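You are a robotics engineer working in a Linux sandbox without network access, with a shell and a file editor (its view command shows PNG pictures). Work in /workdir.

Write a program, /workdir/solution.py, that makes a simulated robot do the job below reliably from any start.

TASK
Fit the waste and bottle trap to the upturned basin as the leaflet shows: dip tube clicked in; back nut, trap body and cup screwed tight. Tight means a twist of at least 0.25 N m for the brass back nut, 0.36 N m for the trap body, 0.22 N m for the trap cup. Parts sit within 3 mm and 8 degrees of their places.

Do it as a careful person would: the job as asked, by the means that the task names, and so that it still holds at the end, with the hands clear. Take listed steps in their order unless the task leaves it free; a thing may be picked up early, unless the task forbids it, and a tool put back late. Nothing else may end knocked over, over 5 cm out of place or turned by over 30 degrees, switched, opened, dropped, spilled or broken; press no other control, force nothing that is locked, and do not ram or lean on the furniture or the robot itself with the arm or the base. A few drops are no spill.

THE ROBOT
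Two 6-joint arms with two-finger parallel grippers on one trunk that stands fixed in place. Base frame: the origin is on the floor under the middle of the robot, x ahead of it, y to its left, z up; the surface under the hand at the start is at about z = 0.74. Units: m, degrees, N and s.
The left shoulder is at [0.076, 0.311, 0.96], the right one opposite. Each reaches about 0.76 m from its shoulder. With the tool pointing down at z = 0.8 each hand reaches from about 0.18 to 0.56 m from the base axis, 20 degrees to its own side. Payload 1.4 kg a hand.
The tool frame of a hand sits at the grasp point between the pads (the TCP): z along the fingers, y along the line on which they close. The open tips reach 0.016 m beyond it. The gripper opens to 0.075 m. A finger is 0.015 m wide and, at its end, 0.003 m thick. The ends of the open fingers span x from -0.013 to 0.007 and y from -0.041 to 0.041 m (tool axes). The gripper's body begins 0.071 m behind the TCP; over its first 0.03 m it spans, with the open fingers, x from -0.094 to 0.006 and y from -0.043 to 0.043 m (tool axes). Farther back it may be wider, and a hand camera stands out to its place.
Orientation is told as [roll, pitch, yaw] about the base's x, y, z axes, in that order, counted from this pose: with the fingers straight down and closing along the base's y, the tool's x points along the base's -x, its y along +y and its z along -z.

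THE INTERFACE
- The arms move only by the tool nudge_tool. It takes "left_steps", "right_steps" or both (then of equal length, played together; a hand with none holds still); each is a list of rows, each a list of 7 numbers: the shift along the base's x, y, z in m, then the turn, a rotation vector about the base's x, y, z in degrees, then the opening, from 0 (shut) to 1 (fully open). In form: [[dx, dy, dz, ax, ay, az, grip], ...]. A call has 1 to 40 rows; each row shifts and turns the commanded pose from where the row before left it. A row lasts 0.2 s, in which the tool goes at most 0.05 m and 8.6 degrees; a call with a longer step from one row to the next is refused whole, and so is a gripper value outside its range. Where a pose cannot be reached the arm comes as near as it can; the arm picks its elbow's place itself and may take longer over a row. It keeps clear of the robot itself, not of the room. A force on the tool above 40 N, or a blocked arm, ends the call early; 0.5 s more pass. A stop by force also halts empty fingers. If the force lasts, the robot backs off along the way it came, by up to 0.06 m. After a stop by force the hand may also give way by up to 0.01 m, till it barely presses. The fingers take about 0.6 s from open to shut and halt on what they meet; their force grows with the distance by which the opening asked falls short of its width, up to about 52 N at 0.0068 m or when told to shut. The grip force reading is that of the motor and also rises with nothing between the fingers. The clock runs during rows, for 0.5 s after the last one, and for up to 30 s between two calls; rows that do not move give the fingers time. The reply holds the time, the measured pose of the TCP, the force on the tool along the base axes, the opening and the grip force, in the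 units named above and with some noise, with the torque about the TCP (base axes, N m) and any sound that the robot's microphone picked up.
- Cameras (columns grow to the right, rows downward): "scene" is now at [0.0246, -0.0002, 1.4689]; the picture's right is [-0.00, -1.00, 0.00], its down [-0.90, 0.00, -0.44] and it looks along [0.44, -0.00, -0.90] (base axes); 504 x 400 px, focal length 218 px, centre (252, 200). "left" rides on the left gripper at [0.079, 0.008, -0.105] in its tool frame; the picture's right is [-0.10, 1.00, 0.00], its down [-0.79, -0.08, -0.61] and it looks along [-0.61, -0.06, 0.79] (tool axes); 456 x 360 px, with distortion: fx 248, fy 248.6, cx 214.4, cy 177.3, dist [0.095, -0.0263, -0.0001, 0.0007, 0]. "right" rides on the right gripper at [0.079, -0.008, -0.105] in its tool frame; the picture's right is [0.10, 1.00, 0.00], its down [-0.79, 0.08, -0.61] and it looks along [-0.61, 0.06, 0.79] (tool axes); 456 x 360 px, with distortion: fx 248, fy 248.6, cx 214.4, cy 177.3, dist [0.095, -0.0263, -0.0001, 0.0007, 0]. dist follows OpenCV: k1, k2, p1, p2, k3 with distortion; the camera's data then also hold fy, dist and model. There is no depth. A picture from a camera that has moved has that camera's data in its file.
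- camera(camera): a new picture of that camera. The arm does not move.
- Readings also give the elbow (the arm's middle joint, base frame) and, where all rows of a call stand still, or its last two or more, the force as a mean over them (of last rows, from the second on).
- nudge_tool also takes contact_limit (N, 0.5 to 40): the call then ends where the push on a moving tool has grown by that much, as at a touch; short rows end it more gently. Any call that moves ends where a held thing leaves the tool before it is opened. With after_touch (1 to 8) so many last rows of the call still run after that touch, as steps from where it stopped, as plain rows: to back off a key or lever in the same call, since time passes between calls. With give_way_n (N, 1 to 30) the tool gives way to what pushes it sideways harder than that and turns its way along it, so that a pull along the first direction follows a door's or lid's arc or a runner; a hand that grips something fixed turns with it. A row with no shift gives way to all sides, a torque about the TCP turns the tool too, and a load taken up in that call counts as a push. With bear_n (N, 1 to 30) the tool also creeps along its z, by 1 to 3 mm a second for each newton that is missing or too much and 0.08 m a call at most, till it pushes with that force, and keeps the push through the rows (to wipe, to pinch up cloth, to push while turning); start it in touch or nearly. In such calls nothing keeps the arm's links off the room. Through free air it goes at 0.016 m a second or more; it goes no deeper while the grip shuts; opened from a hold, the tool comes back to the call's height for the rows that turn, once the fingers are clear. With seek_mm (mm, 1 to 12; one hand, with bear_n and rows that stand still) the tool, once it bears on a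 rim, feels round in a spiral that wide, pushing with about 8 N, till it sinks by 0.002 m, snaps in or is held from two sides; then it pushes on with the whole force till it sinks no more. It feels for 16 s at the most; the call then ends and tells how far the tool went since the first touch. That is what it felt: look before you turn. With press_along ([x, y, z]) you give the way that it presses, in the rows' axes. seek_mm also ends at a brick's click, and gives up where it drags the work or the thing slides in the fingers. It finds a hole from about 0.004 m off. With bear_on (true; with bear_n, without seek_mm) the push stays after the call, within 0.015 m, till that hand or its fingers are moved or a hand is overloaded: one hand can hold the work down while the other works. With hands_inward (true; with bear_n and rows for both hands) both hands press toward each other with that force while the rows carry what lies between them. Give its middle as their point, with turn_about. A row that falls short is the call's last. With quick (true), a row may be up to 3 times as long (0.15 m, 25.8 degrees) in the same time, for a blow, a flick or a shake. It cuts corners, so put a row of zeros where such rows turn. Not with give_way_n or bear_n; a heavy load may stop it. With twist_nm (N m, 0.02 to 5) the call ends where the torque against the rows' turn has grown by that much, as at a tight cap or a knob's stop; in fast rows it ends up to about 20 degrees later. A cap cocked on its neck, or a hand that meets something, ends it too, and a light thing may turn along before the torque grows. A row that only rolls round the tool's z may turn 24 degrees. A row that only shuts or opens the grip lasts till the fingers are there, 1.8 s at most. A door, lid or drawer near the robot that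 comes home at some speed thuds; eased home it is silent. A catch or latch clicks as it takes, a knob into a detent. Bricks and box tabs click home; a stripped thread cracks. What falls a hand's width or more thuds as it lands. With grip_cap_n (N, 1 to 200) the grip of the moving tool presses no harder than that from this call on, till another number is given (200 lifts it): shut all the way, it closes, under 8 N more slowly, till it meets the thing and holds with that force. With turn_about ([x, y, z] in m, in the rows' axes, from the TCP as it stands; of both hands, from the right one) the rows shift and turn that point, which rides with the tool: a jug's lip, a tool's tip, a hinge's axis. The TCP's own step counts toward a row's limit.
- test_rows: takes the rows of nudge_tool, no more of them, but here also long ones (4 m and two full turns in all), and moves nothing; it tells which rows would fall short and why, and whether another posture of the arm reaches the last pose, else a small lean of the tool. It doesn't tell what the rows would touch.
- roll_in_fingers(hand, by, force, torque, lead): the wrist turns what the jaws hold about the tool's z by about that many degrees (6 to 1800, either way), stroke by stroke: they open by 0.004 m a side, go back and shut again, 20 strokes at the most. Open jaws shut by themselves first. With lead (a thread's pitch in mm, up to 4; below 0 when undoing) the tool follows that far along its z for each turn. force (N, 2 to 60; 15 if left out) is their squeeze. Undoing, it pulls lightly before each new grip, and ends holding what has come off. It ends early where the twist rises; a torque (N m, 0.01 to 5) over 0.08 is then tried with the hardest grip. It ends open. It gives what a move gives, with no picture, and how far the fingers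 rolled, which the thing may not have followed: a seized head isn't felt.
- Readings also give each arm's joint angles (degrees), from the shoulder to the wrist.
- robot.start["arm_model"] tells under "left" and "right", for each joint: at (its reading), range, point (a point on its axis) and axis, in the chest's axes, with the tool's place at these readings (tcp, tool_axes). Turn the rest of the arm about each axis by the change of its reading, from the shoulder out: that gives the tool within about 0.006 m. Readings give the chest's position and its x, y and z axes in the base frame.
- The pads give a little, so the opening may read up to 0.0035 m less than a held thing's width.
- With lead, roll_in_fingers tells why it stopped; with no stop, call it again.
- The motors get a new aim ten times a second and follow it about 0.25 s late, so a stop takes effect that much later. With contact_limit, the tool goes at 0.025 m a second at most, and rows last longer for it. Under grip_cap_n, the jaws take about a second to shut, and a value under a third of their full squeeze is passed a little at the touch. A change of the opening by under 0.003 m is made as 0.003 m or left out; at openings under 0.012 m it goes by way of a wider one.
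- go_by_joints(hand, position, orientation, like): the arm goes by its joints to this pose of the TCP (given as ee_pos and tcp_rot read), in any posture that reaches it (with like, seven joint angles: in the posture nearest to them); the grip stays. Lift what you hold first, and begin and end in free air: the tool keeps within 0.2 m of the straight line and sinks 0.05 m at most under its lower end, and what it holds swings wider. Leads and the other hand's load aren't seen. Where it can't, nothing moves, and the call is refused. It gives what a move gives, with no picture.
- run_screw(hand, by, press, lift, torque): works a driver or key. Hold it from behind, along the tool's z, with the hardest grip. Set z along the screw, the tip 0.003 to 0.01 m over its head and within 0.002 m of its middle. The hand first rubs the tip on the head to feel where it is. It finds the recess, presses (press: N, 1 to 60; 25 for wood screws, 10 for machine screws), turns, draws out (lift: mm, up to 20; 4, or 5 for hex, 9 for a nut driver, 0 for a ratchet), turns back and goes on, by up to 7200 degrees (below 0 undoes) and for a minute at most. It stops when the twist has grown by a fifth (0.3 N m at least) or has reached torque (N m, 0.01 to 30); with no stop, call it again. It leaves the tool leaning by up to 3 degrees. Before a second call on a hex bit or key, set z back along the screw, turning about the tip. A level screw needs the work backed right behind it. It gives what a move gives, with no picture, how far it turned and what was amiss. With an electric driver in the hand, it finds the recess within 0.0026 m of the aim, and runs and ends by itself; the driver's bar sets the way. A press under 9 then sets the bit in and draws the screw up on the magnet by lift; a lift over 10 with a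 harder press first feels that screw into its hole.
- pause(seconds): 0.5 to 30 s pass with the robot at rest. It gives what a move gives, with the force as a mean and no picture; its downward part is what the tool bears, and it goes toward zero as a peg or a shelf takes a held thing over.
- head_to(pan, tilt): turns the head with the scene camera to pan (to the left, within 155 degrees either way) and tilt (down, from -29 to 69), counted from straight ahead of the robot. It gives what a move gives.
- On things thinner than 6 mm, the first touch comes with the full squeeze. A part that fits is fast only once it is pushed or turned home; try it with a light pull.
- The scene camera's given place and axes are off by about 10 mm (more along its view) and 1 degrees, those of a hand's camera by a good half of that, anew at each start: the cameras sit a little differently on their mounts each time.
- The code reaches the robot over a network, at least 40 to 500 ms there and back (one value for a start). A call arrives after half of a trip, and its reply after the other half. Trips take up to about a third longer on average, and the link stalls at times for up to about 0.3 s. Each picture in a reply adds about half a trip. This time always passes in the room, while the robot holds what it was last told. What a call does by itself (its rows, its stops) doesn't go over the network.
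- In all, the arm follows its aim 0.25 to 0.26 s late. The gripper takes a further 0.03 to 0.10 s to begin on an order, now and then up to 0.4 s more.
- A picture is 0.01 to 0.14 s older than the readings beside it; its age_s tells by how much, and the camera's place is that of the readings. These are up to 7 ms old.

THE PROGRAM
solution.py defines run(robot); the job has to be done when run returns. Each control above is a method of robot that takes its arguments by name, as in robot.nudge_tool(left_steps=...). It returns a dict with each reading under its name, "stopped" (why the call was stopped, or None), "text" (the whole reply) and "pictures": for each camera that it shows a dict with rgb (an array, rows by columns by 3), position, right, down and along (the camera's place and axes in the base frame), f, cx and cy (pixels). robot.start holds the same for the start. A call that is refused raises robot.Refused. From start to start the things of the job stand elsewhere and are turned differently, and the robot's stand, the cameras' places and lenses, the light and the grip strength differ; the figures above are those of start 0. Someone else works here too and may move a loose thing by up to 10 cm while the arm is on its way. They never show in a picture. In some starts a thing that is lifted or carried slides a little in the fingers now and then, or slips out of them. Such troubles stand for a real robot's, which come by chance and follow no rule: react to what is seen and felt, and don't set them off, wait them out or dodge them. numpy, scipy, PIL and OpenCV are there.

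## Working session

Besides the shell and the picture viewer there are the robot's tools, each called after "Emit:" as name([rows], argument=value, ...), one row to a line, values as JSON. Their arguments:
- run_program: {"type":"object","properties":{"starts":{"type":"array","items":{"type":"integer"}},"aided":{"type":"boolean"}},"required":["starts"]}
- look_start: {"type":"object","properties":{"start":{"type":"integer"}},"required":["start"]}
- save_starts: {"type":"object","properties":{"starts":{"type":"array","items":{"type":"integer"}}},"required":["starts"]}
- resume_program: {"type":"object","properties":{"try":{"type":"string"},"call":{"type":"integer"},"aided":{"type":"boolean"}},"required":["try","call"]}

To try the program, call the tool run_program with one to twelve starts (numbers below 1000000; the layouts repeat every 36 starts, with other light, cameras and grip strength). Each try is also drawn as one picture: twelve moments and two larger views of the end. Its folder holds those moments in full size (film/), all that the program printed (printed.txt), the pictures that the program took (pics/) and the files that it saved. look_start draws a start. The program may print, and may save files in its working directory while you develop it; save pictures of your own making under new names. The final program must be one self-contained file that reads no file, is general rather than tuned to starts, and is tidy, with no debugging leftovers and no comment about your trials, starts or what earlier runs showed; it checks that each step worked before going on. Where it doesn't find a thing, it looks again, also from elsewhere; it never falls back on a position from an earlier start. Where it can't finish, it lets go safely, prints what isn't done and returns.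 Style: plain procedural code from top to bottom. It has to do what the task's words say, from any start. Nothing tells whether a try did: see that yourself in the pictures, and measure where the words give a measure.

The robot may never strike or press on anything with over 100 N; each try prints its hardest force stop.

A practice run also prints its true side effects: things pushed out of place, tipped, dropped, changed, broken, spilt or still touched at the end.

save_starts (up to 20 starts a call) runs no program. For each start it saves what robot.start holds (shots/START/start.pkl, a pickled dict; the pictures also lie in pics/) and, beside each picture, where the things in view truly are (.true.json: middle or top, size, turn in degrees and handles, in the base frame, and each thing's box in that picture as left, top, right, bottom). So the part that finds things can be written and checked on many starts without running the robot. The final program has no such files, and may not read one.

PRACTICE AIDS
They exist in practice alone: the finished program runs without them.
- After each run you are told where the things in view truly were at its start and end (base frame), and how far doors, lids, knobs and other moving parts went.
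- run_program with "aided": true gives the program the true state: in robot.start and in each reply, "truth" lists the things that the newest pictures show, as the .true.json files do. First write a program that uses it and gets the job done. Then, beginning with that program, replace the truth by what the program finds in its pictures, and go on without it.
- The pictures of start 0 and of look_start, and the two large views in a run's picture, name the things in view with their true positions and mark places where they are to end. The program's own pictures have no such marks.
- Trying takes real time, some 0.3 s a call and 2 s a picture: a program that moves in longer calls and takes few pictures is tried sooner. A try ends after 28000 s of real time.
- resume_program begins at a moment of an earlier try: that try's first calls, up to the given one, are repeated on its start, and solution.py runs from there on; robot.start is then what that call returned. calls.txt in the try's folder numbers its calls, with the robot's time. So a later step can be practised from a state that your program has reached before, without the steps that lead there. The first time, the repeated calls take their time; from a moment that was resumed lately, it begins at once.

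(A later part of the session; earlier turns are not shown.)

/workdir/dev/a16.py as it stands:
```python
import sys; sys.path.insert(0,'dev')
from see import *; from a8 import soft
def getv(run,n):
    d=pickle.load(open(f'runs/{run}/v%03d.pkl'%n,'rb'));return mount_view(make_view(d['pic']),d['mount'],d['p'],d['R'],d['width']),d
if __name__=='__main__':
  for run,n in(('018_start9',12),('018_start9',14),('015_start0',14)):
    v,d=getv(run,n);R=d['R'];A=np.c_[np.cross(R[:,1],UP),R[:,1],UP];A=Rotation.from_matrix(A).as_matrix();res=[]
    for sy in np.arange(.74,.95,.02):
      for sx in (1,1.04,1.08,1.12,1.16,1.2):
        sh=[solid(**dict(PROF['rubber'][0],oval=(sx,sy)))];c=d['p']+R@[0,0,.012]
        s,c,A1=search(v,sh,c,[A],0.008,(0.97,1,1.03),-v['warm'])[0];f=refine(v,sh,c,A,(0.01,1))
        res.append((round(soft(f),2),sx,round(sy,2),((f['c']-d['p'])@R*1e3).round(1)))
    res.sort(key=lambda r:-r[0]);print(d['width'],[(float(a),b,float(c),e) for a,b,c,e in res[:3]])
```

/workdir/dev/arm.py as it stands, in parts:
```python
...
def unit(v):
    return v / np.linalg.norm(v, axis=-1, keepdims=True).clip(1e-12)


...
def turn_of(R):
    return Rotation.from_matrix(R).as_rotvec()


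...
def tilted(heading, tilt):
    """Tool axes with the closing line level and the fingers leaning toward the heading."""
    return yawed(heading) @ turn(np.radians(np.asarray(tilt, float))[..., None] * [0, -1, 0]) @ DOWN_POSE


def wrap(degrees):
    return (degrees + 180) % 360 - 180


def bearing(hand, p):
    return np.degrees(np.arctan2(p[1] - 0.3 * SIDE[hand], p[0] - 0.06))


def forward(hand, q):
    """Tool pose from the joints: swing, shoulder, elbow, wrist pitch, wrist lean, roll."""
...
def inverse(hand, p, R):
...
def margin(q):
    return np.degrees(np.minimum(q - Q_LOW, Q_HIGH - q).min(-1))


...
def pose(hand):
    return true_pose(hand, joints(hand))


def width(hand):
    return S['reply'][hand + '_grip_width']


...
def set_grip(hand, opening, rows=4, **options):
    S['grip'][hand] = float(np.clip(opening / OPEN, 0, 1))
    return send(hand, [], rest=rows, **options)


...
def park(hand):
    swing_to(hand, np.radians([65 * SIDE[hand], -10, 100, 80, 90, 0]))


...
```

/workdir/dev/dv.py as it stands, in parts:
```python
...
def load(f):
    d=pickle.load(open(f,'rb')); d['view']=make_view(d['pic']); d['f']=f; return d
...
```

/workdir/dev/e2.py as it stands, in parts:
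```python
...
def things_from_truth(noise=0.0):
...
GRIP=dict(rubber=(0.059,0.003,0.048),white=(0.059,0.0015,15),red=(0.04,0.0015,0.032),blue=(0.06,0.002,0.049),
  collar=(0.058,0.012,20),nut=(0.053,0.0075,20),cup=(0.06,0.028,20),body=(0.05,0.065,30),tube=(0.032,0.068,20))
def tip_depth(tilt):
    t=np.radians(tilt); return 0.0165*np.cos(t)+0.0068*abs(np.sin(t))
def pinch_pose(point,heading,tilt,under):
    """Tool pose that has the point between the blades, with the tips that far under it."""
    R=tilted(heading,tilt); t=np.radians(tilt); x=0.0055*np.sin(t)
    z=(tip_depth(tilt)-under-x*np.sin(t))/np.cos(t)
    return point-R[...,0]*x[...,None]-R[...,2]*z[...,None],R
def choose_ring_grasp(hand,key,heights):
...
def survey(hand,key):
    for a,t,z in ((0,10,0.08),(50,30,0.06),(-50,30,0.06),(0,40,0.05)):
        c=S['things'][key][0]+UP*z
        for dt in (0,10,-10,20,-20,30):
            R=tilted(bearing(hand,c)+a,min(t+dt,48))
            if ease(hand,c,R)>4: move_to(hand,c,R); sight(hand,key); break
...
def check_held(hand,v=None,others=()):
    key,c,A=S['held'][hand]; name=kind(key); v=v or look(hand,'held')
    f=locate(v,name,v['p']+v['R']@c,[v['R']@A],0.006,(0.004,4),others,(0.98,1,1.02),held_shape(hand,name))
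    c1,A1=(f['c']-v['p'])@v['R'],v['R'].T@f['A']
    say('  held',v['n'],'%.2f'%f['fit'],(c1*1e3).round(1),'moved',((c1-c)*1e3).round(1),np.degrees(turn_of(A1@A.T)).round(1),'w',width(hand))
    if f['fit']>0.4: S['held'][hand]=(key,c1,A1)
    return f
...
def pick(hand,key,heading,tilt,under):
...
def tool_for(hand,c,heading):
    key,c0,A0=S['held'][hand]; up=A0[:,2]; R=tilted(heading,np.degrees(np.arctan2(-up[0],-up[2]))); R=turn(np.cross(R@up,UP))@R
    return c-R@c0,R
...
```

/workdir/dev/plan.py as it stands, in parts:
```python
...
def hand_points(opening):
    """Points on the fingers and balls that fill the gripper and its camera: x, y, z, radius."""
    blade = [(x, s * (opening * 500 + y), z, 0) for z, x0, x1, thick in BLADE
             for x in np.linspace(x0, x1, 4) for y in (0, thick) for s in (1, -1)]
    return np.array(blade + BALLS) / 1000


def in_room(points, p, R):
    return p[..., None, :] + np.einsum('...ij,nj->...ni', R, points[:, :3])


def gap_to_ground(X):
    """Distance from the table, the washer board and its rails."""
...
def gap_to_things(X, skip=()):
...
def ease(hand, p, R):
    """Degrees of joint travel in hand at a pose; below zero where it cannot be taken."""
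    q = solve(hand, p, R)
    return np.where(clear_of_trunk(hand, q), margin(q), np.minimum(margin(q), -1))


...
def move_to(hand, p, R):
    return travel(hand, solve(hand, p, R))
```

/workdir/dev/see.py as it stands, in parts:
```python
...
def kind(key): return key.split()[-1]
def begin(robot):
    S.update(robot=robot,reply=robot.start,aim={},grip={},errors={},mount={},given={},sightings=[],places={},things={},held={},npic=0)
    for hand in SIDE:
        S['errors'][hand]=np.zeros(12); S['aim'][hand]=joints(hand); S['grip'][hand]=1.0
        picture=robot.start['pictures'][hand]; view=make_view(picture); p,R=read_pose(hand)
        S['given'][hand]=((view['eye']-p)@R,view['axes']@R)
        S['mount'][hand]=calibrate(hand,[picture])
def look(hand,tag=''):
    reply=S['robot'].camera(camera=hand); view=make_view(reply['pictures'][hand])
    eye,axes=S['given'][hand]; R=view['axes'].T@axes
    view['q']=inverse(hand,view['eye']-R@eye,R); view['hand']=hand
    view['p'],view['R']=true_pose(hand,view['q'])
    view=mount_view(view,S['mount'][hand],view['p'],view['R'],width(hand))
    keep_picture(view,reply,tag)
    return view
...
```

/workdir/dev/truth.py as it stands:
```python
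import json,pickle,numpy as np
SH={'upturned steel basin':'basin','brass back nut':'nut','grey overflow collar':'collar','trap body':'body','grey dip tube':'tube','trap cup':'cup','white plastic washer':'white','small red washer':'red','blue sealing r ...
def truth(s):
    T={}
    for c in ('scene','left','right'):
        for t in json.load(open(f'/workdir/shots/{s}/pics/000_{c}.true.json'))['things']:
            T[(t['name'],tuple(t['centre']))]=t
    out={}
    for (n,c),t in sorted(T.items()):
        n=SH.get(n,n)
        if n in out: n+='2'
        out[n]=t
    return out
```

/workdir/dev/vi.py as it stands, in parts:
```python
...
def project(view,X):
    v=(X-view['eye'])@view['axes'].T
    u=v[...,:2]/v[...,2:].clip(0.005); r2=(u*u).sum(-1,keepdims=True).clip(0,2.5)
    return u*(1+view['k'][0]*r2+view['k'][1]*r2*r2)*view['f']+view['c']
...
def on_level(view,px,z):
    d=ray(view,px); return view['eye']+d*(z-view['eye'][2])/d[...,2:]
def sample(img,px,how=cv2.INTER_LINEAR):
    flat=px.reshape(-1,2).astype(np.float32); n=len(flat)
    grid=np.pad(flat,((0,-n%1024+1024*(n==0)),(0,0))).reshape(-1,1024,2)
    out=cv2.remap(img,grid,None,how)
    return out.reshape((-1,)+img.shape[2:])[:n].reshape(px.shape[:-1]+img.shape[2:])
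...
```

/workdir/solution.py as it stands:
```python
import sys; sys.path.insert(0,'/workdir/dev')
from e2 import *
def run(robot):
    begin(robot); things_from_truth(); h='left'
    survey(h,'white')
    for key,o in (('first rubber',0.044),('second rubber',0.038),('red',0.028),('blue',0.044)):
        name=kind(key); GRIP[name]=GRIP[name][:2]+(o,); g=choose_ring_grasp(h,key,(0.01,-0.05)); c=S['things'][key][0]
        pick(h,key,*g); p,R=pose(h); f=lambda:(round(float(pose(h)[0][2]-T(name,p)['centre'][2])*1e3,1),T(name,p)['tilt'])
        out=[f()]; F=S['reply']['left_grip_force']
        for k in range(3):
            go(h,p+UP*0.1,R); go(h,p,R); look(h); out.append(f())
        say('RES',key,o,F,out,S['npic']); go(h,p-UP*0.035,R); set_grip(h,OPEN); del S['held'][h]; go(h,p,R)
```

```bash
cd /workdir; grep -n "waste" runs/020_start9/log.txt | head -20 | cut -c1-150; python3 dev/show.py 020 3 3.2 55 12r 14r 16r 12 14 16; python3 - <<'E'
import sys; sys.path.insert(0,'dev')
from truth import *
for s in range(36):
    T=truth(s); b=np.array(T['basin']['centre'])
    print(s,'%.2f/%.2f'%(np.hypot(b[0]-.06,b[1]-.3),np.hypot(b[0]-.06,b[1]+.3)),end='  ')
E
```

```text
10:  waste 5 0.39 [434.6  90.6 875.5] [437.1  88.9 872. ]
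21:  waste 19 0.41 [432.3  89.3 876.2] [435.1  87.2 872. ]
35:  waste 35 0.43 [431.4  89.5 875.9] [434.   87.6 872. ]
0 0.44/0.50  1 0.52/0.57  2 0.53/0.51  3 0.50/0.47  4 0.72/0.58  5 0.54/0.58  6 0.45/0.61  7 0.52/0.45  8 0.49/0.45  9 0.43/0.54  10 0.45/0.42  11 0.41/0.46  12 0.48/0.54  13 0.46/0.55  14 0.49/0.47  15 0.43/0.50  16 0.50/0.51  17 0.48/0.63  18 0.48/0.55  19 0.51/0.61  20 0.44/0.50  21 0.47/0.57  22 0.33/0.54  23 0.54/0.56  24 0.44/0.48  25 0.42/0.53  26 0.49/0.52  27 0.50/0.54  28 0.48/0.47  29 0.45/0.49  30 0.52/0.44  31 0.42/0.53  32 0.39/0.51  33 0.43/0.54  34 0.49/0.42  35 0.49/0.38  
```

View /workdir/dev/z.png

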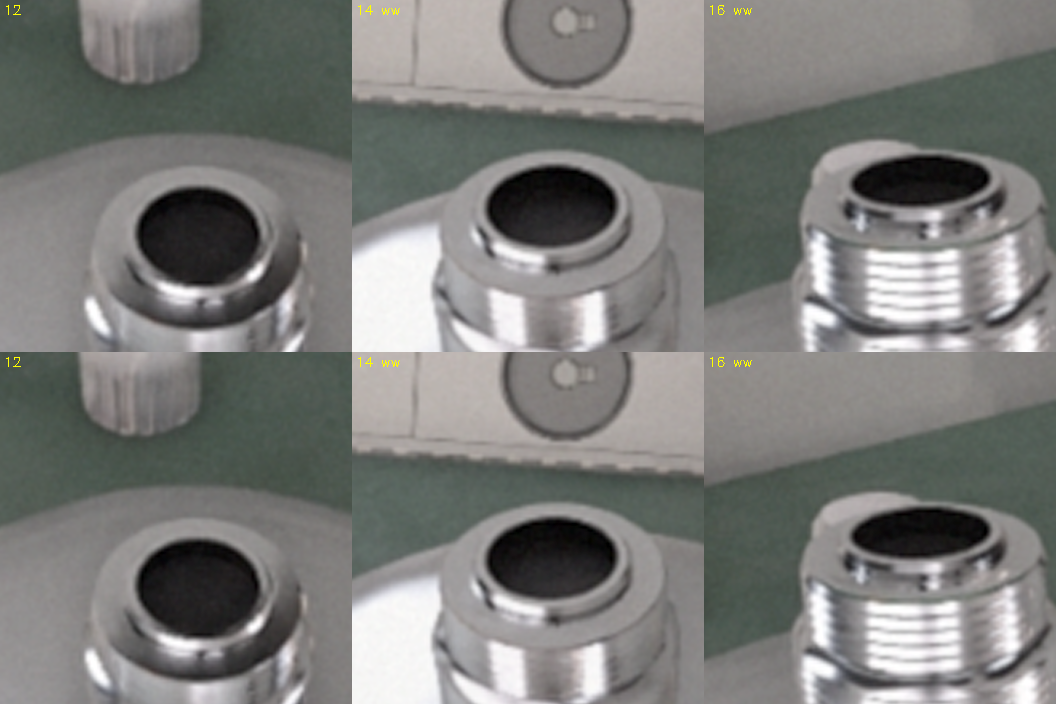

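```bash
cd /workdir; cat > dev/b1.py <<'E'
import sys; sys.path.insert(0,'dev')
from a16 import *
def bore_points(v,c,r=0.0115):
    grey=cv2.GaussianBlur(v['rgb'].mean(2),(0,0),0.7)
    a=np.arange(48)*np.pi/24; ring=np.c_[np.cos(a),np.sin(a),0*a]
    px=project(v,c+r*ring); mid=px.mean(0); best=None
    g=np.arange(-30,31,1.); G=np.stack(np.meshgrid(g,g),-1).reshape(-1,2); L=np.log(grey+8)
    for k in(0.9,1,1.1):
        d=(px-mid)*k; n=unit(np.c_[np.roll(d,-1,0)[:,1]-np.roll(d,1,0)[:,1],np.roll(d,1,0)[:,0]-np.roll(d,-1,0)[:,0]]); n*=np.sign((n*d).sum(1))[:,None]
        s=(sample(L,mid+G[:,None]+d+1.5*n)-sample(L,mid+G[:,None]+d-1.5*n)).clip(None,1).mean(1); i=s.argmax()
        if best is None or s[i]>best[0]: best=s[i],mid+G[i]+d,n
    s,px,n=best; t=np.arange(-3.5,3.6,0.1); prof=sample(grey.astype(np.float32),px[:,None]+t[:,None]*n[:,None],cv2.INTER_CUBIC)
    gr=cv2.GaussianBlur(np.gradient(prof,axis=1),(0,0),2.5,sigmaY=0.01); k=gr.argmax(1)
    return px+t[k][:,None]*n,s
if __name__=='__main__':
    obs=[]
    for n in range(5,40):
        try:v,d=getv('020_start9',n)
        except: continue
        if d['tag'] not in('ww','waste'): continue
        px,s=bore_points(v,np.array([.433,.089,.872])); 
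        def res(c,r=0.0115): return np.linalg.norm(on_level(v,px,c[2])[:,:2]-c[:2],axis=1)*1e3-r*1e3
        f=least_squares(res,[.433,.089,.872],loss='soft_l1',f_scale=0.1,x_scale=0.001)
        print(n,'%.2f'%s,(f.x*1e3).round(1),'rms %.2f'%f.fun.std(),'dist %.0f'%(np.linalg.norm(f.x-v['eye'])*1e3),unit(f.x-v['eye']).round(2),(on_level(v,project(v,f.x),0.872)*1e3).round(1)[:2])
        obs.append((v['eye'],f.x))
    E=np.array([o[0] for o in obs]);X=np.array([o[1] for o in obs])
    f=least_squares(lambda u:(E+(X-E)*u[3]-u[:3]).ravel()*1e3,[.433,.089,.872,1]);print(f.x,f.fun.reshape(-1,3).round(1).tolist())
E
python3 dev/b1.py; python3 -c "
import sys; sys.path.insert(0,'dev')
from truth import *;print(truth(9)['basin'])"
```

```text
5 1.00 [429.4  94.  881.9] rms 0.36 dist 147 [ 0.52 -0.38 -0.76] [436.1  89.1]
13 0.97 [428.3  91.6 879.9] rms 0.36 dist 130 [ 0.57 -0.44 -0.7 ] [434.8  86.6]
14 1.00 [433.   88.8 875. ] rms 0.26 dist 141 [ 0.75  0.2  -0.63] [436.5  89.8]
15 1.00 [433.4  93.9 877.3] rms 0.40 dist 140 [ 0.05 -0.78 -0.62] [433.8  87.3]
16 1.00 [433.1  89.3 873.6] rms 0.28 dist 134 [ 0.75 -0.54 -0.38] [436.2  87.1]
17 0.79 [402.1  85.7 876.7] rms 2.40 dist 99 [ 0.99  0.1  -0.12] [439.7  89.5]
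18 0.94 [433.   92.4 874.9] rms 0.87 dist 134 [ 0.2  -0.93 -0.3 ] [435.   83.1]
19 0.99 [427.6  92.2 881.8] rms 0.35 dist 146 [ 0.51 -0.38 -0.77] [434.1  87.5]
29 0.97 [428.4  94.1 880. ] rms 0.33 dist 131 [ 0.57 -0.4  -0.72] [434.7  89.7]
30 1.00 [432.4  88.8 873.9] rms 0.32 dist 144 [ 0.75  0.2  -0.62] [434.7  89.4]
31 1.00 [433.6  93.8 876.2] rms 0.38 dist 142 [ 0.04 -0.77 -0.64] [433.9  88.8]
32 1.00 [435.1  87.6 872.3] rms 0.39 dist 139 [ 0.78 -0.52 -0.35] [435.6  87.2]
33 0.84 [405.9  85.8 875.8] rms 2.60 dist 107 [ 0.99  0.12 -0.13] [435.2  89.2]
34 0.95 [433.4  91.3 874.1] rms 0.66 dist 136 [ 0.23 -0.92 -0.31] [434.9  85. ]
35 0.99 [427.5  92.1 880.3] rms 0.31 dist 145 [ 0.51 -0.37 -0.77] [433.1  88.1]
[0.4318 0.0877 0.8728 1.0563] [[1.9, 3.2, 2.8], [0.7, 0.7, 2.0], [7.2, 2.7, -2.9], [2.1, -0.0, -0.5], [7.0, -2.5, -2.1], [-24.2, -1.5, 3.2], [2.7, -2.4, -0.1], [0.0, 1.4, 2.6], [0.8, 3.5, 1.8], [6.8, 2.7, -4.0], [2.1, -0.0, -1.7], [9.4, -4.2, -3.3], [-19.9, -1.2, 2.2], [3.4, -3.5, -1.1], [-0.0, 1.3, 1.2]]
{'name': 'upturned steel basin', 'centre': [0.43, 0.09, 0.806], 'size': [0.264, 0.264, 0.132], 'yaw': -90.0, 'tilt': 0, 'foot_top_z': [0.74, 0.872], 'box': [183, 84, 345, 232]}
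```

```bash
cd /workdir; cat > dev/b2.py <<'E'
from b1 import *
ims=[]
for n in (5,14,15,16,18,30):
    v,d=getv('020_start9',n); px,s=bore_points(v,np.array([.433,.089,.872]))
    X=on_level(v,px,0.872)[:,:2]; c=X.mean(0); e=unit(c-v['eye'][:2]); L=(X-c)@np.array([e,[-e[1],e[0]]]).T*1e3
    el=cv2.fitEllipse(L.astype(np.float32)); print(n,np.round(np.ptp(L,axis=0),2),np.round(el[1],2),round(el[2]),'elev %.1f'%np.degrees(np.arcsin(-unit(np.r_[c,.872]-v['eye'])[2])))
    m=px.mean(0).astype(int); sc=8; im=cv2.resize(v['rgb'][m[1]-22:m[1]+22,m[0]-30:m[0]+30,::-1].astype(np.uint8),None,fx=sc,fy=sc,interpolation=cv2.INTER_CUBIC); im=(255*(im/255.)**0.55).astype(np.uint8)
    for p in px: cv2.circle(im,tuple(np.round((p-m+[30.5,22.5])*sc).astype(int)),1,(0,255,0),-1)
    ims.append(im[::-1,::-1])
cv2.imwrite('dev/z.png',np.vstack([np.hstack(ims[:2]),np.hstack(ims[2:4])]))
E
python3 dev/b2.py
```

```text
5 [25.35 24.19] [24.12 25.65] 107 elev 49.9
14 [23.76 23.97] [23.58 24.01] 39 elev 39.0
15 [25.43 24.27] [23.89 25.36] 85 elev 38.7
16 [24.62 23.82] [23.53 23.94] 151 elev 22.1
18 [28.53 24.97] [24.41 26.08] 74 elev 17.3
30 [24.05 23.93] [23.08 24.  ] 43 elev 38.6
```

View /workdir/dev/z.png

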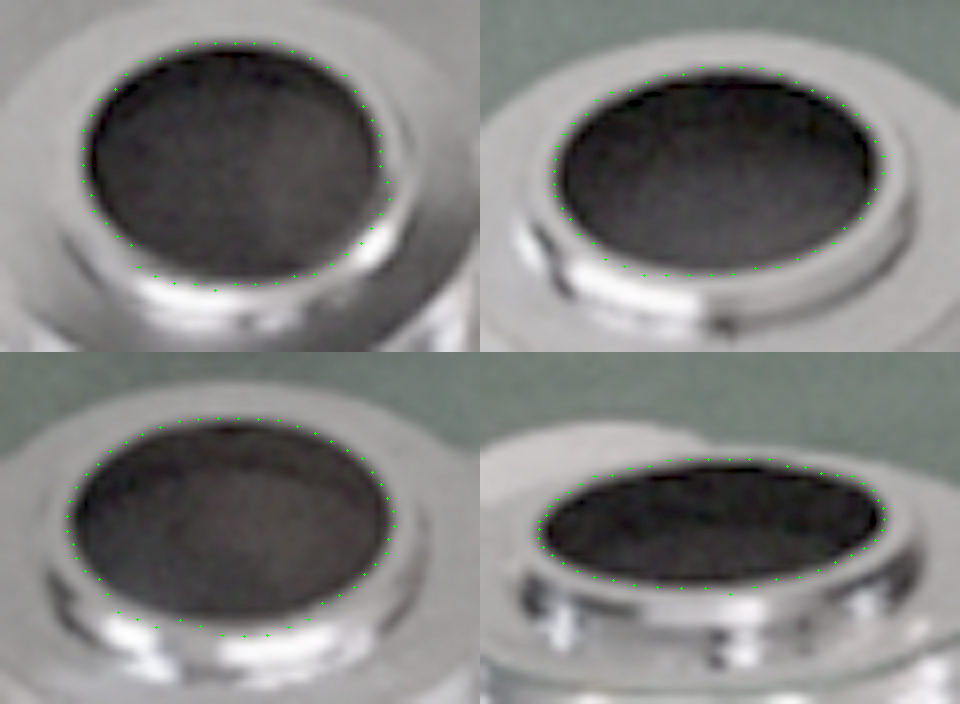

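```bash
cd /workdir; cat > dev/b3.py <<'E'
from b1 import *
def crossing(v,px,frac=0.5):
    grey=v['rgb'].mean(2); d=px-px.mean(0); el=cv2.fitEllipse(px.astype(np.float32)); a=np.arange(48)*np.pi/24; t=np.radians(el[2]); M=np.array([[np.cos(t),np.sin(t)],[-np.sin(t),np.cos(t)]])
    px=el[0]+np.c_[np.cos(a)*el[1][0],np.sin(a)*el[1][1]]/2@M; n=unit(np.c_[np.cos(a)/el[1][0],np.sin(a)/el[1][1]]@M)
    t=np.arange(-3.5,3.6,0.1); prof=sample(grey,px[:,None]+t[:,None]*n[:,None],cv2.INTER_CUBIC)
    lo=prof[:,5:15].mean(1); hi=np.percentile(prof[:,50:58].mean(1),35); lev=lo+frac*(hi-lo)
    k=((prof>lev[:,None])&(t>-2.4)).argmax(1); i=np.arange(48); u=(lev-prof[i,k-1])/(prof[i,k]-prof[i,k-1]+1e-6)
    return px+(t[k-1]+0.1*u.clip(0,1))[:,None]*n
if __name__=='__main__':
  for frac in(0.4,0.5):
    obs=[]
    for n in (5,13,14,15,16,18,19,29,30,31,32,34,35):
        v,d=getv('020_start9',n); px,s=bore_points(v,np.array([.433,.089,.872])); px=crossing(v,px,frac)
        def res(u):
            X=on_level(v,px,u[2]); w=unit(X-u[:3]); return np.linalg.norm(project(v,u[:3]+0.012*w)-px,axis=1)*np.sign(np.linalg.norm(X-u[:3],axis=1)-0.012)
        f=least_squares(res,[.433,.089,.872],loss='soft_l1',f_scale=0.1,x_scale=0.001)
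        if frac==0.5: print(n,'%.2f'%s,(f.x*1e3).round(1),'rms %.2f'%f.fun.std(),unit(f.x-v['eye']).round(2),(on_level(v,project(v,f.x),0.872)*1e3).round(1)[:2])
        obs.append((v['eye'],f.x))
    E=np.array([o[0] for o in obs]);X=np.array([o[1] for o in obs])
    f=least_squares(lambda u:(E+(X-E)*u[3]-u[:3]).ravel()*1e3,[.433,.089,.872,1]);print(f.x,f.fun.reshape(-1,3).std(0))
E
python3 dev/b3.py; grep -n "ww" runs/020_start9/solution.py | cut -c1-260
```

```text
[0.4334 0.0892 0.8745 0.9716] [2.4226 2.0668 2.5885]
5 1.00 [433.5  91.  876.2] rms 0.43 [ 0.52 -0.38 -0.76] [436.3  88.9]
13 0.97 [431.3  89.1 876.3] rms 1.05 [ 0.57 -0.44 -0.7 ] [434.8  86.4]
14 1.00 [437.5  90.  871.2] rms 0.16 [ 0.75  0.2  -0.63] [436.5  89.7]
15 1.00 [433.7  88.2 872.8] rms 0.12 [ 0.05 -0.78 -0.62] [433.8  87.1]
16 1.00 [437.7  85.9 871.2] rms 0.21 [ 0.75 -0.54 -0.38] [436.1  87. ]
18 0.94 [434.9  84.  872.4] rms 0.24 [ 0.2  -0.93 -0.3 ] [435.1  82.9]
19 0.99 [431.3  89.4 876.3] rms 0.40 [ 0.51 -0.38 -0.77] [434.1  87.2]
29 0.97 [432.1  91.3 875.5] rms 0.91 [ 0.57 -0.4  -0.72] [434.8  89.4]
30 1.00 [437.3  90.  869.9] rms 0.15 [ 0.76  0.2  -0.62] [434.8  89.3]
31 1.00 [433.9  88.4 871.8] rms 0.09 [ 0.04 -0.77 -0.64] [433.9  88.7]
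32 1.00 [439.3  84.7 870.3] rms 0.29 [ 0.78 -0.52 -0.35] [435.6  87.1]
34 0.95 [435.1  84.2 871.7] rms 0.22 [ 0.23 -0.92 -0.31] [434.9  85. ]
35 0.99 [431.7  89.  874.3] rms 0.39 [ 0.51 -0.37 -0.77] [433.3  87.9]
[0.4334 0.0892 0.8745 0.9831] [2.393  2.0205 2.5748]
22:            if ease(h,w+UP*z,R)>3: move_to(h,w+UP*z,R); look(h,'ww')
```

```bash
cd /workdir
cat > dev/e3.py <<'E'
from e2 import *
GRIP['rubber']=(0.059,0.003,0.0445)
def tr(name,near=None):
    t=T(name,near); return None if t is None else np.array(t['centre'])
def rel(h,name,tag=''):
    look(h,tag); b=tr('basin'); t=T(name,np.r_[b[:2],S.get('zhint',0.87)]); d=np.array(t['centre'])-b*[1,1,0]
    say('  rel',S['npic'],tag,name,(d*1e3).round(0),'tilt',t['tilt'],'yaw',t['yaw'],'| basin',(b[:2]*1e3).round(0),T('basin')['yaw'],'F',S['reply'][h+'_contact_force'],'w',width(h)); return d
def bring(h,z,off=(0,0),heading=None):
    """truth-based: held thing's middle to height z over the waste"""
    key=S['held'][h][0]; name=kind(key); w=S['things']['waste'][0]; hd=bearing(h,w) if heading is None else heading; S['zhint']=z
    p,R=tool_for(h,np.r_[w[:2],z+0.015],hd); move_to(h,p,R); check_held(h); p,R=tool_for(h,np.r_[w[:2],z+0.015],hd); go(h,p,R)
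    for k in range(4):
        look(h); b=tr('basin'); d=tr(name,np.r_[b[:2],z])-np.r_[b[:2]+off,z]
        if np.hypot(*d[:2])<0.0006 and k: break
        go(h,pose(h)[0]-d*[1,1,0]-UP*0.001,R)
    p=pose(h)[0]; go(h,p-UP*d[2],R,step=0.004,free=False); return p-UP*d[2],R
E
cat > solution.py <<'E'
import sys; sys.path.insert(0,'/workdir/dev')
from e3 import *
def run(robot):
    begin(robot); things_from_truth(); h='left'
    survey(h,'white')
    for key,off in (('first rubber',(0,0)),('second rubber',(0.003,0)),('white',(0,0.003))):
        name=kind(key); g=choose_ring_grasp(h,key,(0.01,-0.05)); pick(h,key,*g)
        p,R=bring(h,0.873 if name=='rubber' else 0.865,off); rel(h,name,'there')
        set_grip(h,OPEN,grip_cap_n=200); del S['held'][h]; S['zhint']=0.87; rel(h,name,'open'); go(h,p+UP*0.04,R); rel(h,name,'away')
E
```

```text
(no output)
```

Emit:
run_program(starts=[10], aided=true)

```text
start 10: the program ran to its end; ended at 158 s after 88 calls; force stops 0; side effects: none; picture: runs/022_start10/film.png
truly, at the start (base frame, m): upturned steel basin middle [0.371, -0.024, 0.806], turned -90.0 degrees; thick rubber washer middle [0.301, 0.345, 0.757], turned -89.0 degrees; grey overflow collar middle [0.204, -0.226, 0.75], turned 131.0 degrees; thick rubber washer middle [0.303, 0.165, 0.757], turned -89.0 degrees; white plastic washer middle [0.302, 0.255, 0.755], turned -89.0 degrees; small red washer middle [0.394, 0.206, 0.755], turned -89.0 degrees; blue sealing ring middle [0.393, 0.306, 0.756], turned -89.0 degrees; brass back nut middle [0.229, -0.378, 0.745], turned 89.0 degrees; trap body middle [0.36, -0.298, 0.766], turned -65.0 degrees; grey dip tube middle [0.399, -0.467, 0.756], turned -137.0 degrees; trap cup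 middle [0.473, -0.227, 0.764], turned -160.0 degrees; washer board middle [0.348, 0.255, 0.747], turned -89.0 degrees
truly, at the end (base frame, m): upturned steel basin middle [0.371, -0.024, 0.806], turned -90.0 degrees; thick rubber washer middle [0.372, -0.024, 0.819], turned 159.0 degrees; grey overflow collar middle [0.204, -0.226, 0.75], turned 131.0 degrees; thick rubber washer middle [0.37, -0.025, 0.813], turned -67.0 degrees; white plastic washer middle [0.371, -0.023, 0.849], turned -68.0 degrees; small red washer middle [0.394, 0.206, 0.755], turned -89.0 degrees; brass back nut middle [0.229, -0.378, 0.745], turned 89.0 degrees; trap body middle [0.36, -0.298, 0.766], turned -65.0 degrees; grey dip tube middle [0.399, -0.467, 0.756], turned -137.0 degrees; trap cup middle [0.473, -0.227, 0.764], turned -160.0 degrees; washer board middle [0.348, 0.255, 0.747], turned -89.0 degrees; blue taped plastic pipe middle [0.318, -0.615, 0.792], turned -90.0 degrees; red taped copper pipe middle [0.318, -0.665, 0.792], turned -90.0 degrees; long copper pipe middle [0.382, -0.615, 0.804], turned -90.0 degrees; long plastic pipe middle [0.382, -0.665, 0.804], turned -90.0 degrees; grey blanking plug middle [0.318, -0.715, 0.769], turned -90.0 degrees
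```

```bash
cd /workdir; cut -c1-170 $(ls -d runs/* | tail -1)/log.txt | grep -v sight | head -40
```

```text
   travel score -0.026
   travel score -0.0216
   travel score -0.014
   travel score -0.026
  grasp first rubber left head -60.0 tilt 10.0 under 0.0065 ease 43 25 ground 0.0010 near 0.010 cost 0.5
   travel score -0.026
  at [ 1.  -0.1  0.4] [-0.5, -0.6, 4.3]
  held 7 0.70 [ 0.6 -0.  13.1] moved [-1.5 -0.   2. ] [2.9 3.  0.3] w 0.0443
  held 8 0.68 [ 1.1  0.  12.2] moved [ 0.5  0.  -0.9] [ 0.2  0.6 -0.7] w 0.0443
  rel 13 there rubber [  0.  -1. 873.] tilt 5 yaw -75.0 | basin [371. -24.] -90.0 F [-0.4, 0.6, 2.7] w 0.0443
  rel 14 open rubber [  0.   0. 849.] tilt 15 yaw -72.0 | basin [371. -24.] -90.0 F [0.0, 2.0, 2.2] w 0.075
  rel 15 away rubber [  0.   0. 849.] tilt 15 yaw -72.0 | basin [371. -24.] -90.0 F [1.1, -1.2, -2.7] w 0.075
  grasp second rubber left head 65.0 tilt 10.0 under 0.0065 ease 35 26 ground 0.0010 near 0.010 cost 0.7
  at [ 0.2 -0.2  0.6] [-0.1, 0.4, 2.0]
  held 18 0.77 [-0.3  0.  11.7] moved [-1.8  0.   0.3] [ 0.7  3.2 -0.2] w 0.0443
   travel score -0.026
  held 19 0.26 [ 3.3 -1.1 17.5] moved [ 3.6 -1.1  5.9] [-0.1  2.3 -0. ] w 0.0443
  rel 23 there rubber [  3.  -1. 875.] tilt 3 yaw 160.0 | basin [371. -24.] -90.0 F [0.4, -0.4, 1.7] w 0.0443
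  rel 24 open rubber [  4.   0. 861.] tilt 29 yaw 153.0 | basin [371. -24.] -90.0 F [-0.5, 0.2, 2.6] w 0.075
  rel 25 away rubber [  4.   0. 861.] tilt 29 yaw 153.0 | basin [371. -24.] -90.0 F [1.0, -0.7, -3.4] w 0.075
  grasp white left head -65.0 tilt 10.0 under 0.0065 ease 35 26 ground 0.0010 near 0.010 cost 0.7
   travel score -0.026
  at [-0.7  1.2 -0. ] [-0.8, -1.1, 2.2]
  held 28 0.69 [-0.7  0.3 11.4] moved [-0.5  0.3  0.3] [ 0.1 -0.6 -0. ] w 0.0582
  held 29 0.57 [-0.6  0.4 11. ] moved [ 0.1  0.1 -0.4] [ 0.4 -0.1 -0.1] w 0.0582
  rel 34 there white [ -1.   3. 863.] tilt 2 yaw -70.0 | basin [371. -24.] -90.0 F [0.8, -0.6, 2.1] w 0.0582
  rel 35 open white [  0.   1. 849.] tilt 23 yaw -68.0 | basin [371. -24.] -90.0 F [0.2, -0.4, 3.0] w 0.075
  rel 36 away white [  0.   1. 849.] tilt 23 yaw -68.0 | basin [371. -24.] -90.0 F [0.2, 0.0, -2.5] w 0.075
```

```bash
cd /workdir
cat >> dev/e3.py <<'E'
# kind: width across the jaws, height of the pinch, hold; TIP: heights of the fingertips over the part's foot
GRIP.update(collar=(0.058,0.012,15),nut=(0.053,0.0075,20),cup=(0.06,0.028,15))
TIP=dict(collar=0.005,nut=0.0035,cup=0.018,body=0.0595,tube=0.058)
def choose_grasp(hand,key,heights):
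    c,A=S['things'][key]; name=kind(key); w=S['things']['waste'][0]; yaw=np.degrees(np.arctan2(A[1,0],A[0,0]))
    H,Tl=[g.ravel() for g in np.meshgrid(yaw+30+np.arange(-180,180,60. if name=='nut' else 5.),np.arange(-10,51,5.))]; U=0*H+GRIP[name][1]-TIP[name]
    p,R=pinch_pose(c+UP*GRIP[name][1],H,Tl,U)
    e=np.minimum(ease(hand,p,R),ease(hand,p+UP*0.05,R)); ok=e>2; H,Tl,U,p,R,e=[v[ok] for v in(H,Tl,U,p,R,e)]
    there=np.min([ease(hand,*pinch_pose(w+UP*z,bearing(hand,w)+0*Tl,Tl,U)) for z in heights],0)
    pts=hand_points(min(OPEN,GRIP[name][0]+0.016)); X=in_room(pts,p,R)
    near=(gap_to_things(X)-pts[:,3]*0.9).min(1); ground=(gap_to_ground(X)-pts[:,3]).min(1)
    cost=abs(Tl-12)*0.1+(12-e).clip(0)*0.5+(10-there).clip(0)*1.0+(-ground).clip(0)*5000+(0.005-near).clip(0)*3000+abs(wrap(H-bearing(hand,c)))*0.01
    k=cost.argmin(); say('  grasp',key,hand,'head %.0f'%H[k],'tilt',Tl[k],'ease %.0f %.0f ground %.4f near %.3f cost %.1f'%(e[k],there[k],ground[k],near[k],cost[k]))
    return H[k],Tl[k],U[k]
def comb(h,p,R,z):
    """p: tool place with the fingers over the waste; push down until the tips are at z"""
    go(h,np.r_[p[:2],0.895],R); set_grip(h,0.0505); t=np.degrees(np.arccos(-R[2,2]))
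    ok=go(h,np.r_[p[:2],z+tip_depth(t)],R,step=0.006,free=False,contact_limit=8); return ok
E
cat > solution.py <<'E'
import sys; sys.path.insert(0,'/workdir/dev')
from e3 import *
def rubber(h,key,off,guided,seat):
    g=choose_ring_grasp(h,key,(0.01,-0.05)); pick(h,key,*g); name='rubber'
    p,R=bring(h,0.873,off); rel(h,name,'there')
    if guided:
        set_grip(h,0.056,2,grip_cap_n=200); go(h,p-UP*0.026,R,step=0.008,free=False); rel(h,name,'guided')
    set_grip(h,OPEN,grip_cap_n=200); del S['held'][h]; S['zhint']=0.87; rel(h,name,'open')
    comb(h,p-np.r_[off,0],R,seat+0.012); rel(h,name,'combed'); set_grip(h,0.06);go(h,p+UP*0.04,R); rel(h,name,'away')
def rigid(h,key,off,z):
    g=(choose_ring_grasp if key=='white' else choose_grasp)(h,key,(0.02,-0.05)); pick(h,key,*g)
    p,R=bring(h,0.888,off); rel(h,key,'there'); S['zhint']=z
    go(h,p+UP*(z-0.888),R,step=0.005,free=False,contact_limit=6); rel(h,key,'down'); return p,R
def run(robot):
    begin(robot); things_from_truth()
    survey('left','white'); rubber('left','first rubber',(0,0.001),1,0.81)
    survey('right','collar'); p,R=rigid('right','collar',(0.002,0),0.825); h='right'
    set_grip(h,OPEN,grip_cap_n=200); del S['held'][h]; go(h,p+UP*0.02,R); rel(h,'collar','away')
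    rubber('left','second rubber',(0.002,0),0,0.836)
    p,R=rigid('left','white',(0,0.002),0.845); h='left'
    set_grip(h,OPEN,grip_cap_n=200); del S['held'][h]; go(h,p+UP*0.02,R); rel(h,'white','away')
    h='right'; p,R=rigid(h,'nut',(0,0),0.852)
    pickle.dump({k:v for k,v in S.items() if k not in('robot',)},open('/workdir/dev/state_nut.pkl','wb'))
E
```

```text
(no output)
```

Emit:
run_program(starts=[10], aided=true)

```text
start 10: the program ran to its end; ended at 285 s after 162 calls; force stops 0; side effects: trap nut is still touched; picture: runs/023_start10/film.png
truly, at the start (base frame, m): upturned steel basin middle [0.371, -0.024, 0.806], turned -90.0 degrees; thick rubber washer middle [0.301, 0.345, 0.757], turned -89.0 degrees; grey overflow collar middle [0.204, -0.226, 0.75], turned 131.0 degrees; thick rubber washer middle [0.303, 0.165, 0.757], turned -89.0 degrees; white plastic washer middle [0.302, 0.255, 0.755], turned -89.0 degrees; small red washer middle [0.394, 0.206, 0.755], turned -89.0 degrees; blue sealing ring middle [0.393, 0.306, 0.756], turned -89.0 degrees; brass back nut middle [0.229, -0.378, 0.745], turned 89.0 degrees; trap body middle [0.36, -0.298, 0.766], turned -65.0 degrees; grey dip tube middle [0.399, -0.467, 0.756], turned -137.0 degrees; trap cup middle [0.473, -0.227, 0.764], turned -160.0 degrees; washer board middle [0.348, 0.255, 0.747], turned -89.0 degrees
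truly, at the end (base frame, m): upturned steel basin middle [0.371, -0.024, 0.806], turned -90.0 degrees; thick rubber washer middle [0.373, -0.023, 0.86], turned 162.0 degrees; grey overflow collar middle [0.204, -0.226, 0.75], turned 131.0 degrees; thick rubber washer middle [0.371, -0.025, 0.813], turned -67.0 degrees; white plastic washer middle [0.369, -0.026, 0.872], turned -70.0 degrees; small red washer middle [0.395, 0.206, 0.755], turned -89.0 degrees; blue sealing ring middle [0.393, 0.306, 0.756], turned -89.0 degrees; brass back nut middle [0.371, -0.025, 0.88], turned 132.0 degrees; trap body middle [0.36, -0.298, 0.766], turned -65.0 degrees; trap cup middle [0.473, -0.227, 0.764], turned -160.0 degrees; washer board middle [0.349, 0.256, 0.747], turned -89.0 degrees; trap leaflet middle [0.653, 0.272, 0.873], turned -95.0 degrees
```

```bash
cd /workdir; R=$(ls -d runs/* | tail -1); cut -c1-150 $R/log.txt | grep -v "sight\|travel\|held" | sed 's/| basin \[371. -24.\] -90.0//' | head -50; tail -2 $R/calls.txt | cut -c1-100
```

```text
  grasp first rubber left head -60.0 tilt 10.0 under 0.0065 ease 43 25 ground 0.0010 near 0.010 cost 0.5
  at [ 2.8 -2.   2. ] [0.6, 0.1, 2.6]
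  rel 13 there rubber [  0.   0. 875.] tilt 4 yaw -75.0  F [0.4, -0.6, 2.5] w 0.0443
  rel 14 guided rubber [  0.  -1. 813.] tilt 0 yaw -67.0  F [0.1, -0.1, 3.1] w 0.0563
  rel 15 open rubber [  0.  -1. 813.] tilt 0 yaw -67.0  F [-1.6, 1.8, 2.2] w 0.075
  rel 16 combed rubber [  0.  -1. 813.] tilt 0 yaw -67.0  F [-0.1, 0.5, 2.5] w 0.0499
  rel 17 away rubber [  0.  -1. 813.] tilt 0 yaw -67.0  F [2.1, -1.6, -1.7] w 0.06
   !! t92 right hand out of reach, approached as far as the arm can: row 15 (row 15: the arm would meet the robot's body; short by 0.004 m and 1.0 deg
  grasp collar right head 332 tilt 5.0 ease 19 21 ground 0.0054 near 0.008 cost 1.2
   !! t93 right hand out of reach, approached as far as the arm can: row 1 (row 1: the arm would meet the robot's body; short by 0.021 m and 6.0 degre
   !! t95 right hand out of reach, approached as far as the arm can: row 1 (row 1: the arm would meet the robot's body; short by 0.004 m and 7.0 degre
   !! t97 right hand out of reach, approached as far as the arm can: row 1 (row 1: the arm would meet the robot's body; short by 0.013 m and 7.0 degre
   !! t98 right hand out of reach, approached as far as the arm can: row 1 (row 1: the arm would meet the robot's body; short by 0.014 m and 7.0 degre
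   !! t99 right hand out of reach, approached as far as the arm can: row 1 (row 1: the arm would meet the robot's body; short by 0.012 m and 5.0 degre
  at [ 3.2 -3.1 56.6] [2.7, 0.2, -0.1]
   !! t108 right hand out of reach, approached as far as the arm can: row 1 (row 1: the arm would meet the robot's body; short by 0.003 m and 7.0 degr
   !! t110 right hand out of reach, approached as far as the arm can: row 1 (row 1: the arm would meet the robot's body; short by 0.02 m and 6.0 degre
   !! t114 right hand out of reach, approached as far as the arm can: row 11 (row 11: joint 4 at its end (1 is at the shoulder); short by 0.027 m and 
   !! t115 right hand out of reach, approached as far as the arm can: row 1 (row 1: joint 4 at its end (1 is at the shoulder); short by 0.026 m and 1.
   !! t117 right hand out of reach, approached as far as the arm can: row 1 (row 1: joint 4 at its end (1 is at the shoulder); short by 0.026 m and 1.
   !! t119 right hand out of reach, approached as far as the arm can: row 1 (row 1: joint 4 at its end (1 is at the shoulder); short by 0.026 m and 1.
   !! t120 right hand out of reach, approached as far as the arm can: row 1 (row 1: joint 4 at its end (1 is at the shoulder); short by 0.026 m and 1.
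   !! t122 right hand out of reach, approached as far as the arm can: row 3 (row 3: joint 4 at its end (1 is at the shoulder); short by 0.005 m and 0.
  rel 27 there collar [-167. -202.  750.] tilt 0 yaw 131.0  F [-4.5, -4.1, -1.0] w 0.0
   !! t124 right hand out of reach, approached as far as the arm can: row 3 (row 3: joint 4 at its end (1 is at the shoulder); short by 0.007 m and 0.
  rel 28 down collar [-167. -202.  750.] tilt 0 yaw 131.0  F [-0.3, -1.3, -0.4] w 0.0
   !! t128 right hand out of reach, approached as far as the arm can: row 1 (row 1: joint 4 at its end (1 is at the shoulder); short by 0.019 m and 2.
  rel 29 away collar [-167. -202.  750.] tilt 0 yaw 131.0  F [-2.4, -3.1, -1.7] w 0.075
  grasp second rubber left head 65.0 tilt 10.0 under 0.0065 ease 35 25 ground 0.0010 near 0.010 cost 0.7
  at [-2.6 -0.6 -0.5] [-0.9, -0.4, 2.9]
  rel 38 there rubber [  2.   0. 874.] tilt 6 yaw 161.0  F [-0.6, 0.0, 2.3] w 0.0443
  rel 39 open rubber [  3.   0. 860.] tilt 27 yaw 158.0  F [-1.2, 1.0, 2.3] w 0.075
  rel 40 combed rubber [  3.   1. 860.] tilt 28 yaw 161.0  F [-1.6, 0.1, 4.7] w 0.0499
  rel 41 away rubber [  2.   2. 860.] tilt 29 yaw 162.0  F [-0.5, 0.4, -1.4] w 0.0598
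  grasp white left head -65.0 tilt 10.0 under 0.0065 ease 35 23 ground 0.0007 near 0.010 cost 0.7
  at [-0.8  0.4  0. ] [0.4, 0.5, 2.8]
  rel 50 there white [  2.   0. 894.] tilt 1 yaw -71.0  F [-7.2, 7.4, -2.6] w 0.0582
   !! t231 stopped in row 8 (left hand): the force on the tool changed by as much as was asked; the commanded pose now lies on the row's line, as far 
  rel 51 down white [  0.   0. 874.] tilt 1 yaw -71.0  F [-5.3, 5.7, -1.6] w 0.0582
  rel 52 away white [ -1.  -1. 868.] tilt 25 yaw -69.0  F [-5.4, 5.9, -2.1] w 0.075
  grasp nut right head -1 tilt 5.0 ease 25 21 ground 0.0040 near 0.005 cost 0.9
   !! t254 right hand out of reach, approached as far as the arm can: row 2 (row 2: the arm would meet the robot's body; short by 0.004 m and 0.0 degr
  at [ 0.7 -0.   5.5] [0.6, -0.3, 3.3]
  rel 61 there nut [  2.   0. 890.] tilt 1 yaw 131.0  F [0.1, -0.7, 1.3] w 0.0522
   !! t284 stopped in row 6 (right hand): the force on the tool changed by as much as was asked; the commanded pose now lies on the row's line, as far
  rel 62 down nut [  0.  -1. 878.] tilt 15 yaw 132.0  F [-5.5, -5.6, -3.1] w 0.0522
161 283.9 s nudge_tool
162 284.4 s camera
```

```bash
cd /workdir
cp solution.py dev/x_stack.py
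cat > solution.py <<'E'
import sys; sys.path.insert(0,'/workdir/dev')
from e3 import *
def run(robot):
    begin(robot); park('left'); h='right'; rng=np.random.default_rng(0); out=[]
    go(h,np.array([0.33,-0.3,0.95]),tilted(0,10)); p0,R0=forward(h,S['aim'][h])
    while len(out)<900:
        p=rng.uniform([0.12,-0.62,0.76],[0.34,0.1,0.84]); H=bearing(h,p)+rng.uniform(-118,118); t=rng.uniform(-45,55); R=tilted(H,t); q=inverse(h,p,R)
        a=np.r_[max(p[0],0.3),p[1],0.9]
        if margin(q)<2 or margin(inverse(h,a,R))<2: continue
        rows=[[*(a-p0),*np.degrees(turn_of(R@R0.T)),1],[*(p-a),0,0,0,1]]
        r=robot.test_rows(right_steps=np.array(rows).tolist()); out.append((p,H,t,q,r['text']))
    pickle.dump(out,open('/workdir/dev/trunk.pkl','wb'))
E
```

```text
(no output)
```

Emit:
run_program(starts=[10])

```text
start 10: the program ran to its end; ended at 380 s after 902 calls; force stops 0; side effects: none; picture: runs/024_start10/film.png
truly, at the start (base frame, m): upturned steel basin middle [0.371, -0.024, 0.806], turned -90.0 degrees; thick rubber washer middle [0.301, 0.345, 0.757], turned -89.0 degrees; grey overflow collar middle [0.204, -0.226, 0.75], turned 131.0 degrees; thick rubber washer middle [0.303, 0.165, 0.757], turned -89.0 degrees; white plastic washer middle [0.302, 0.255, 0.755], turned -89.0 degrees; small red washer middle [0.394, 0.206, 0.755], turned -89.0 degrees; blue sealing ring middle [0.393, 0.306, 0.756], turned -89.0 degrees; brass back nut middle [0.229, -0.378, 0.745], turned 89.0 degrees; trap body middle [0.36, -0.298, 0.766], turned -65.0 degrees; grey dip tube middle [0.399, -0.467, 0.756], turned -137.0 degrees; trap cup middle [0.473, -0.227, 0.764], turned -160.0 degrees; washer board middle [0.348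, 0.255, 0.747], turned -89.0 degrees
truly, at the end (base frame, m): upturned steel basin middle [0.371, -0.024, 0.806], turned -90.0 degrees; thick rubber washer middle [0.301, 0.345, 0.757], turned -89.0 degrees; grey overflow collar middle [0.204, -0.226, 0.75], turned 131.0 degrees; thick rubber washer middle [0.303, 0.165, 0.757], turned -89.0 degrees; white plastic washer middle [0.302, 0.255, 0.755], turned -89.0 degrees; small red washer middle [0.394, 0.206, 0.755], turned -89.0 degrees; blue sealing ring middle [0.393, 0.306, 0.756], turned -89.0 degrees; brass back nut middle [0.229, -0.378, 0.745], turned 89.0 degrees; trap body middle [0.36, -0.298, 0.766], turned -65.0 degrees; grey dip tube middle [0.399, -0.467, 0.756], turned -137.0 degrees; trap cup middle [0.473, -0.227, 0.764], turned -160.0 degrees; long copper pipe middle [0.382, -0.615, 0.804], turned -90.0 degrees; blue taped plastic pipe middle [0.318, -0.615, 0.792], turned -90.0 degrees; long plastic pipe middle [0.382, -0.665, 0.804], turned -90.0 degrees; red taped copper pipe middle [0.318, -0.665, 0.792], turned -90.0 degrees; washer board middle [0.348, 0.255, 0.747], turned -89.0 degrees
```

```bash
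cd /workdir; python3 - <<'E'
import pickle,re,collections
D=pickle.load(open('dev/trunk.pkl','rb'))
c=collections.Counter(re.sub(r'-?\d+\.\d+','#',d[4])[:230] for d in D)
for k,n in c.most_common(6): print(n,k.replace('\n',' | '))
E
```

```text
536 every row is in reach
229 right hand would fall short: row 2 (row 2: the arm would meet the robot's body; short by # m and # degrees; no clear posture reaches the last pose from here)
134 right hand would fall short: row 2 (row 2: the arm would meet the robot's body; short by # m and # degrees; no clear posture reaches the last pose from here; it does with the tool turned by [#, #, #] degrees about the base axes)
1 right hand would fall short: row 1, 2 (row 1: joint 6 at its end (1 is at the shoulder); short by # m and # degrees; no clear posture reaches the last pose from here)
```

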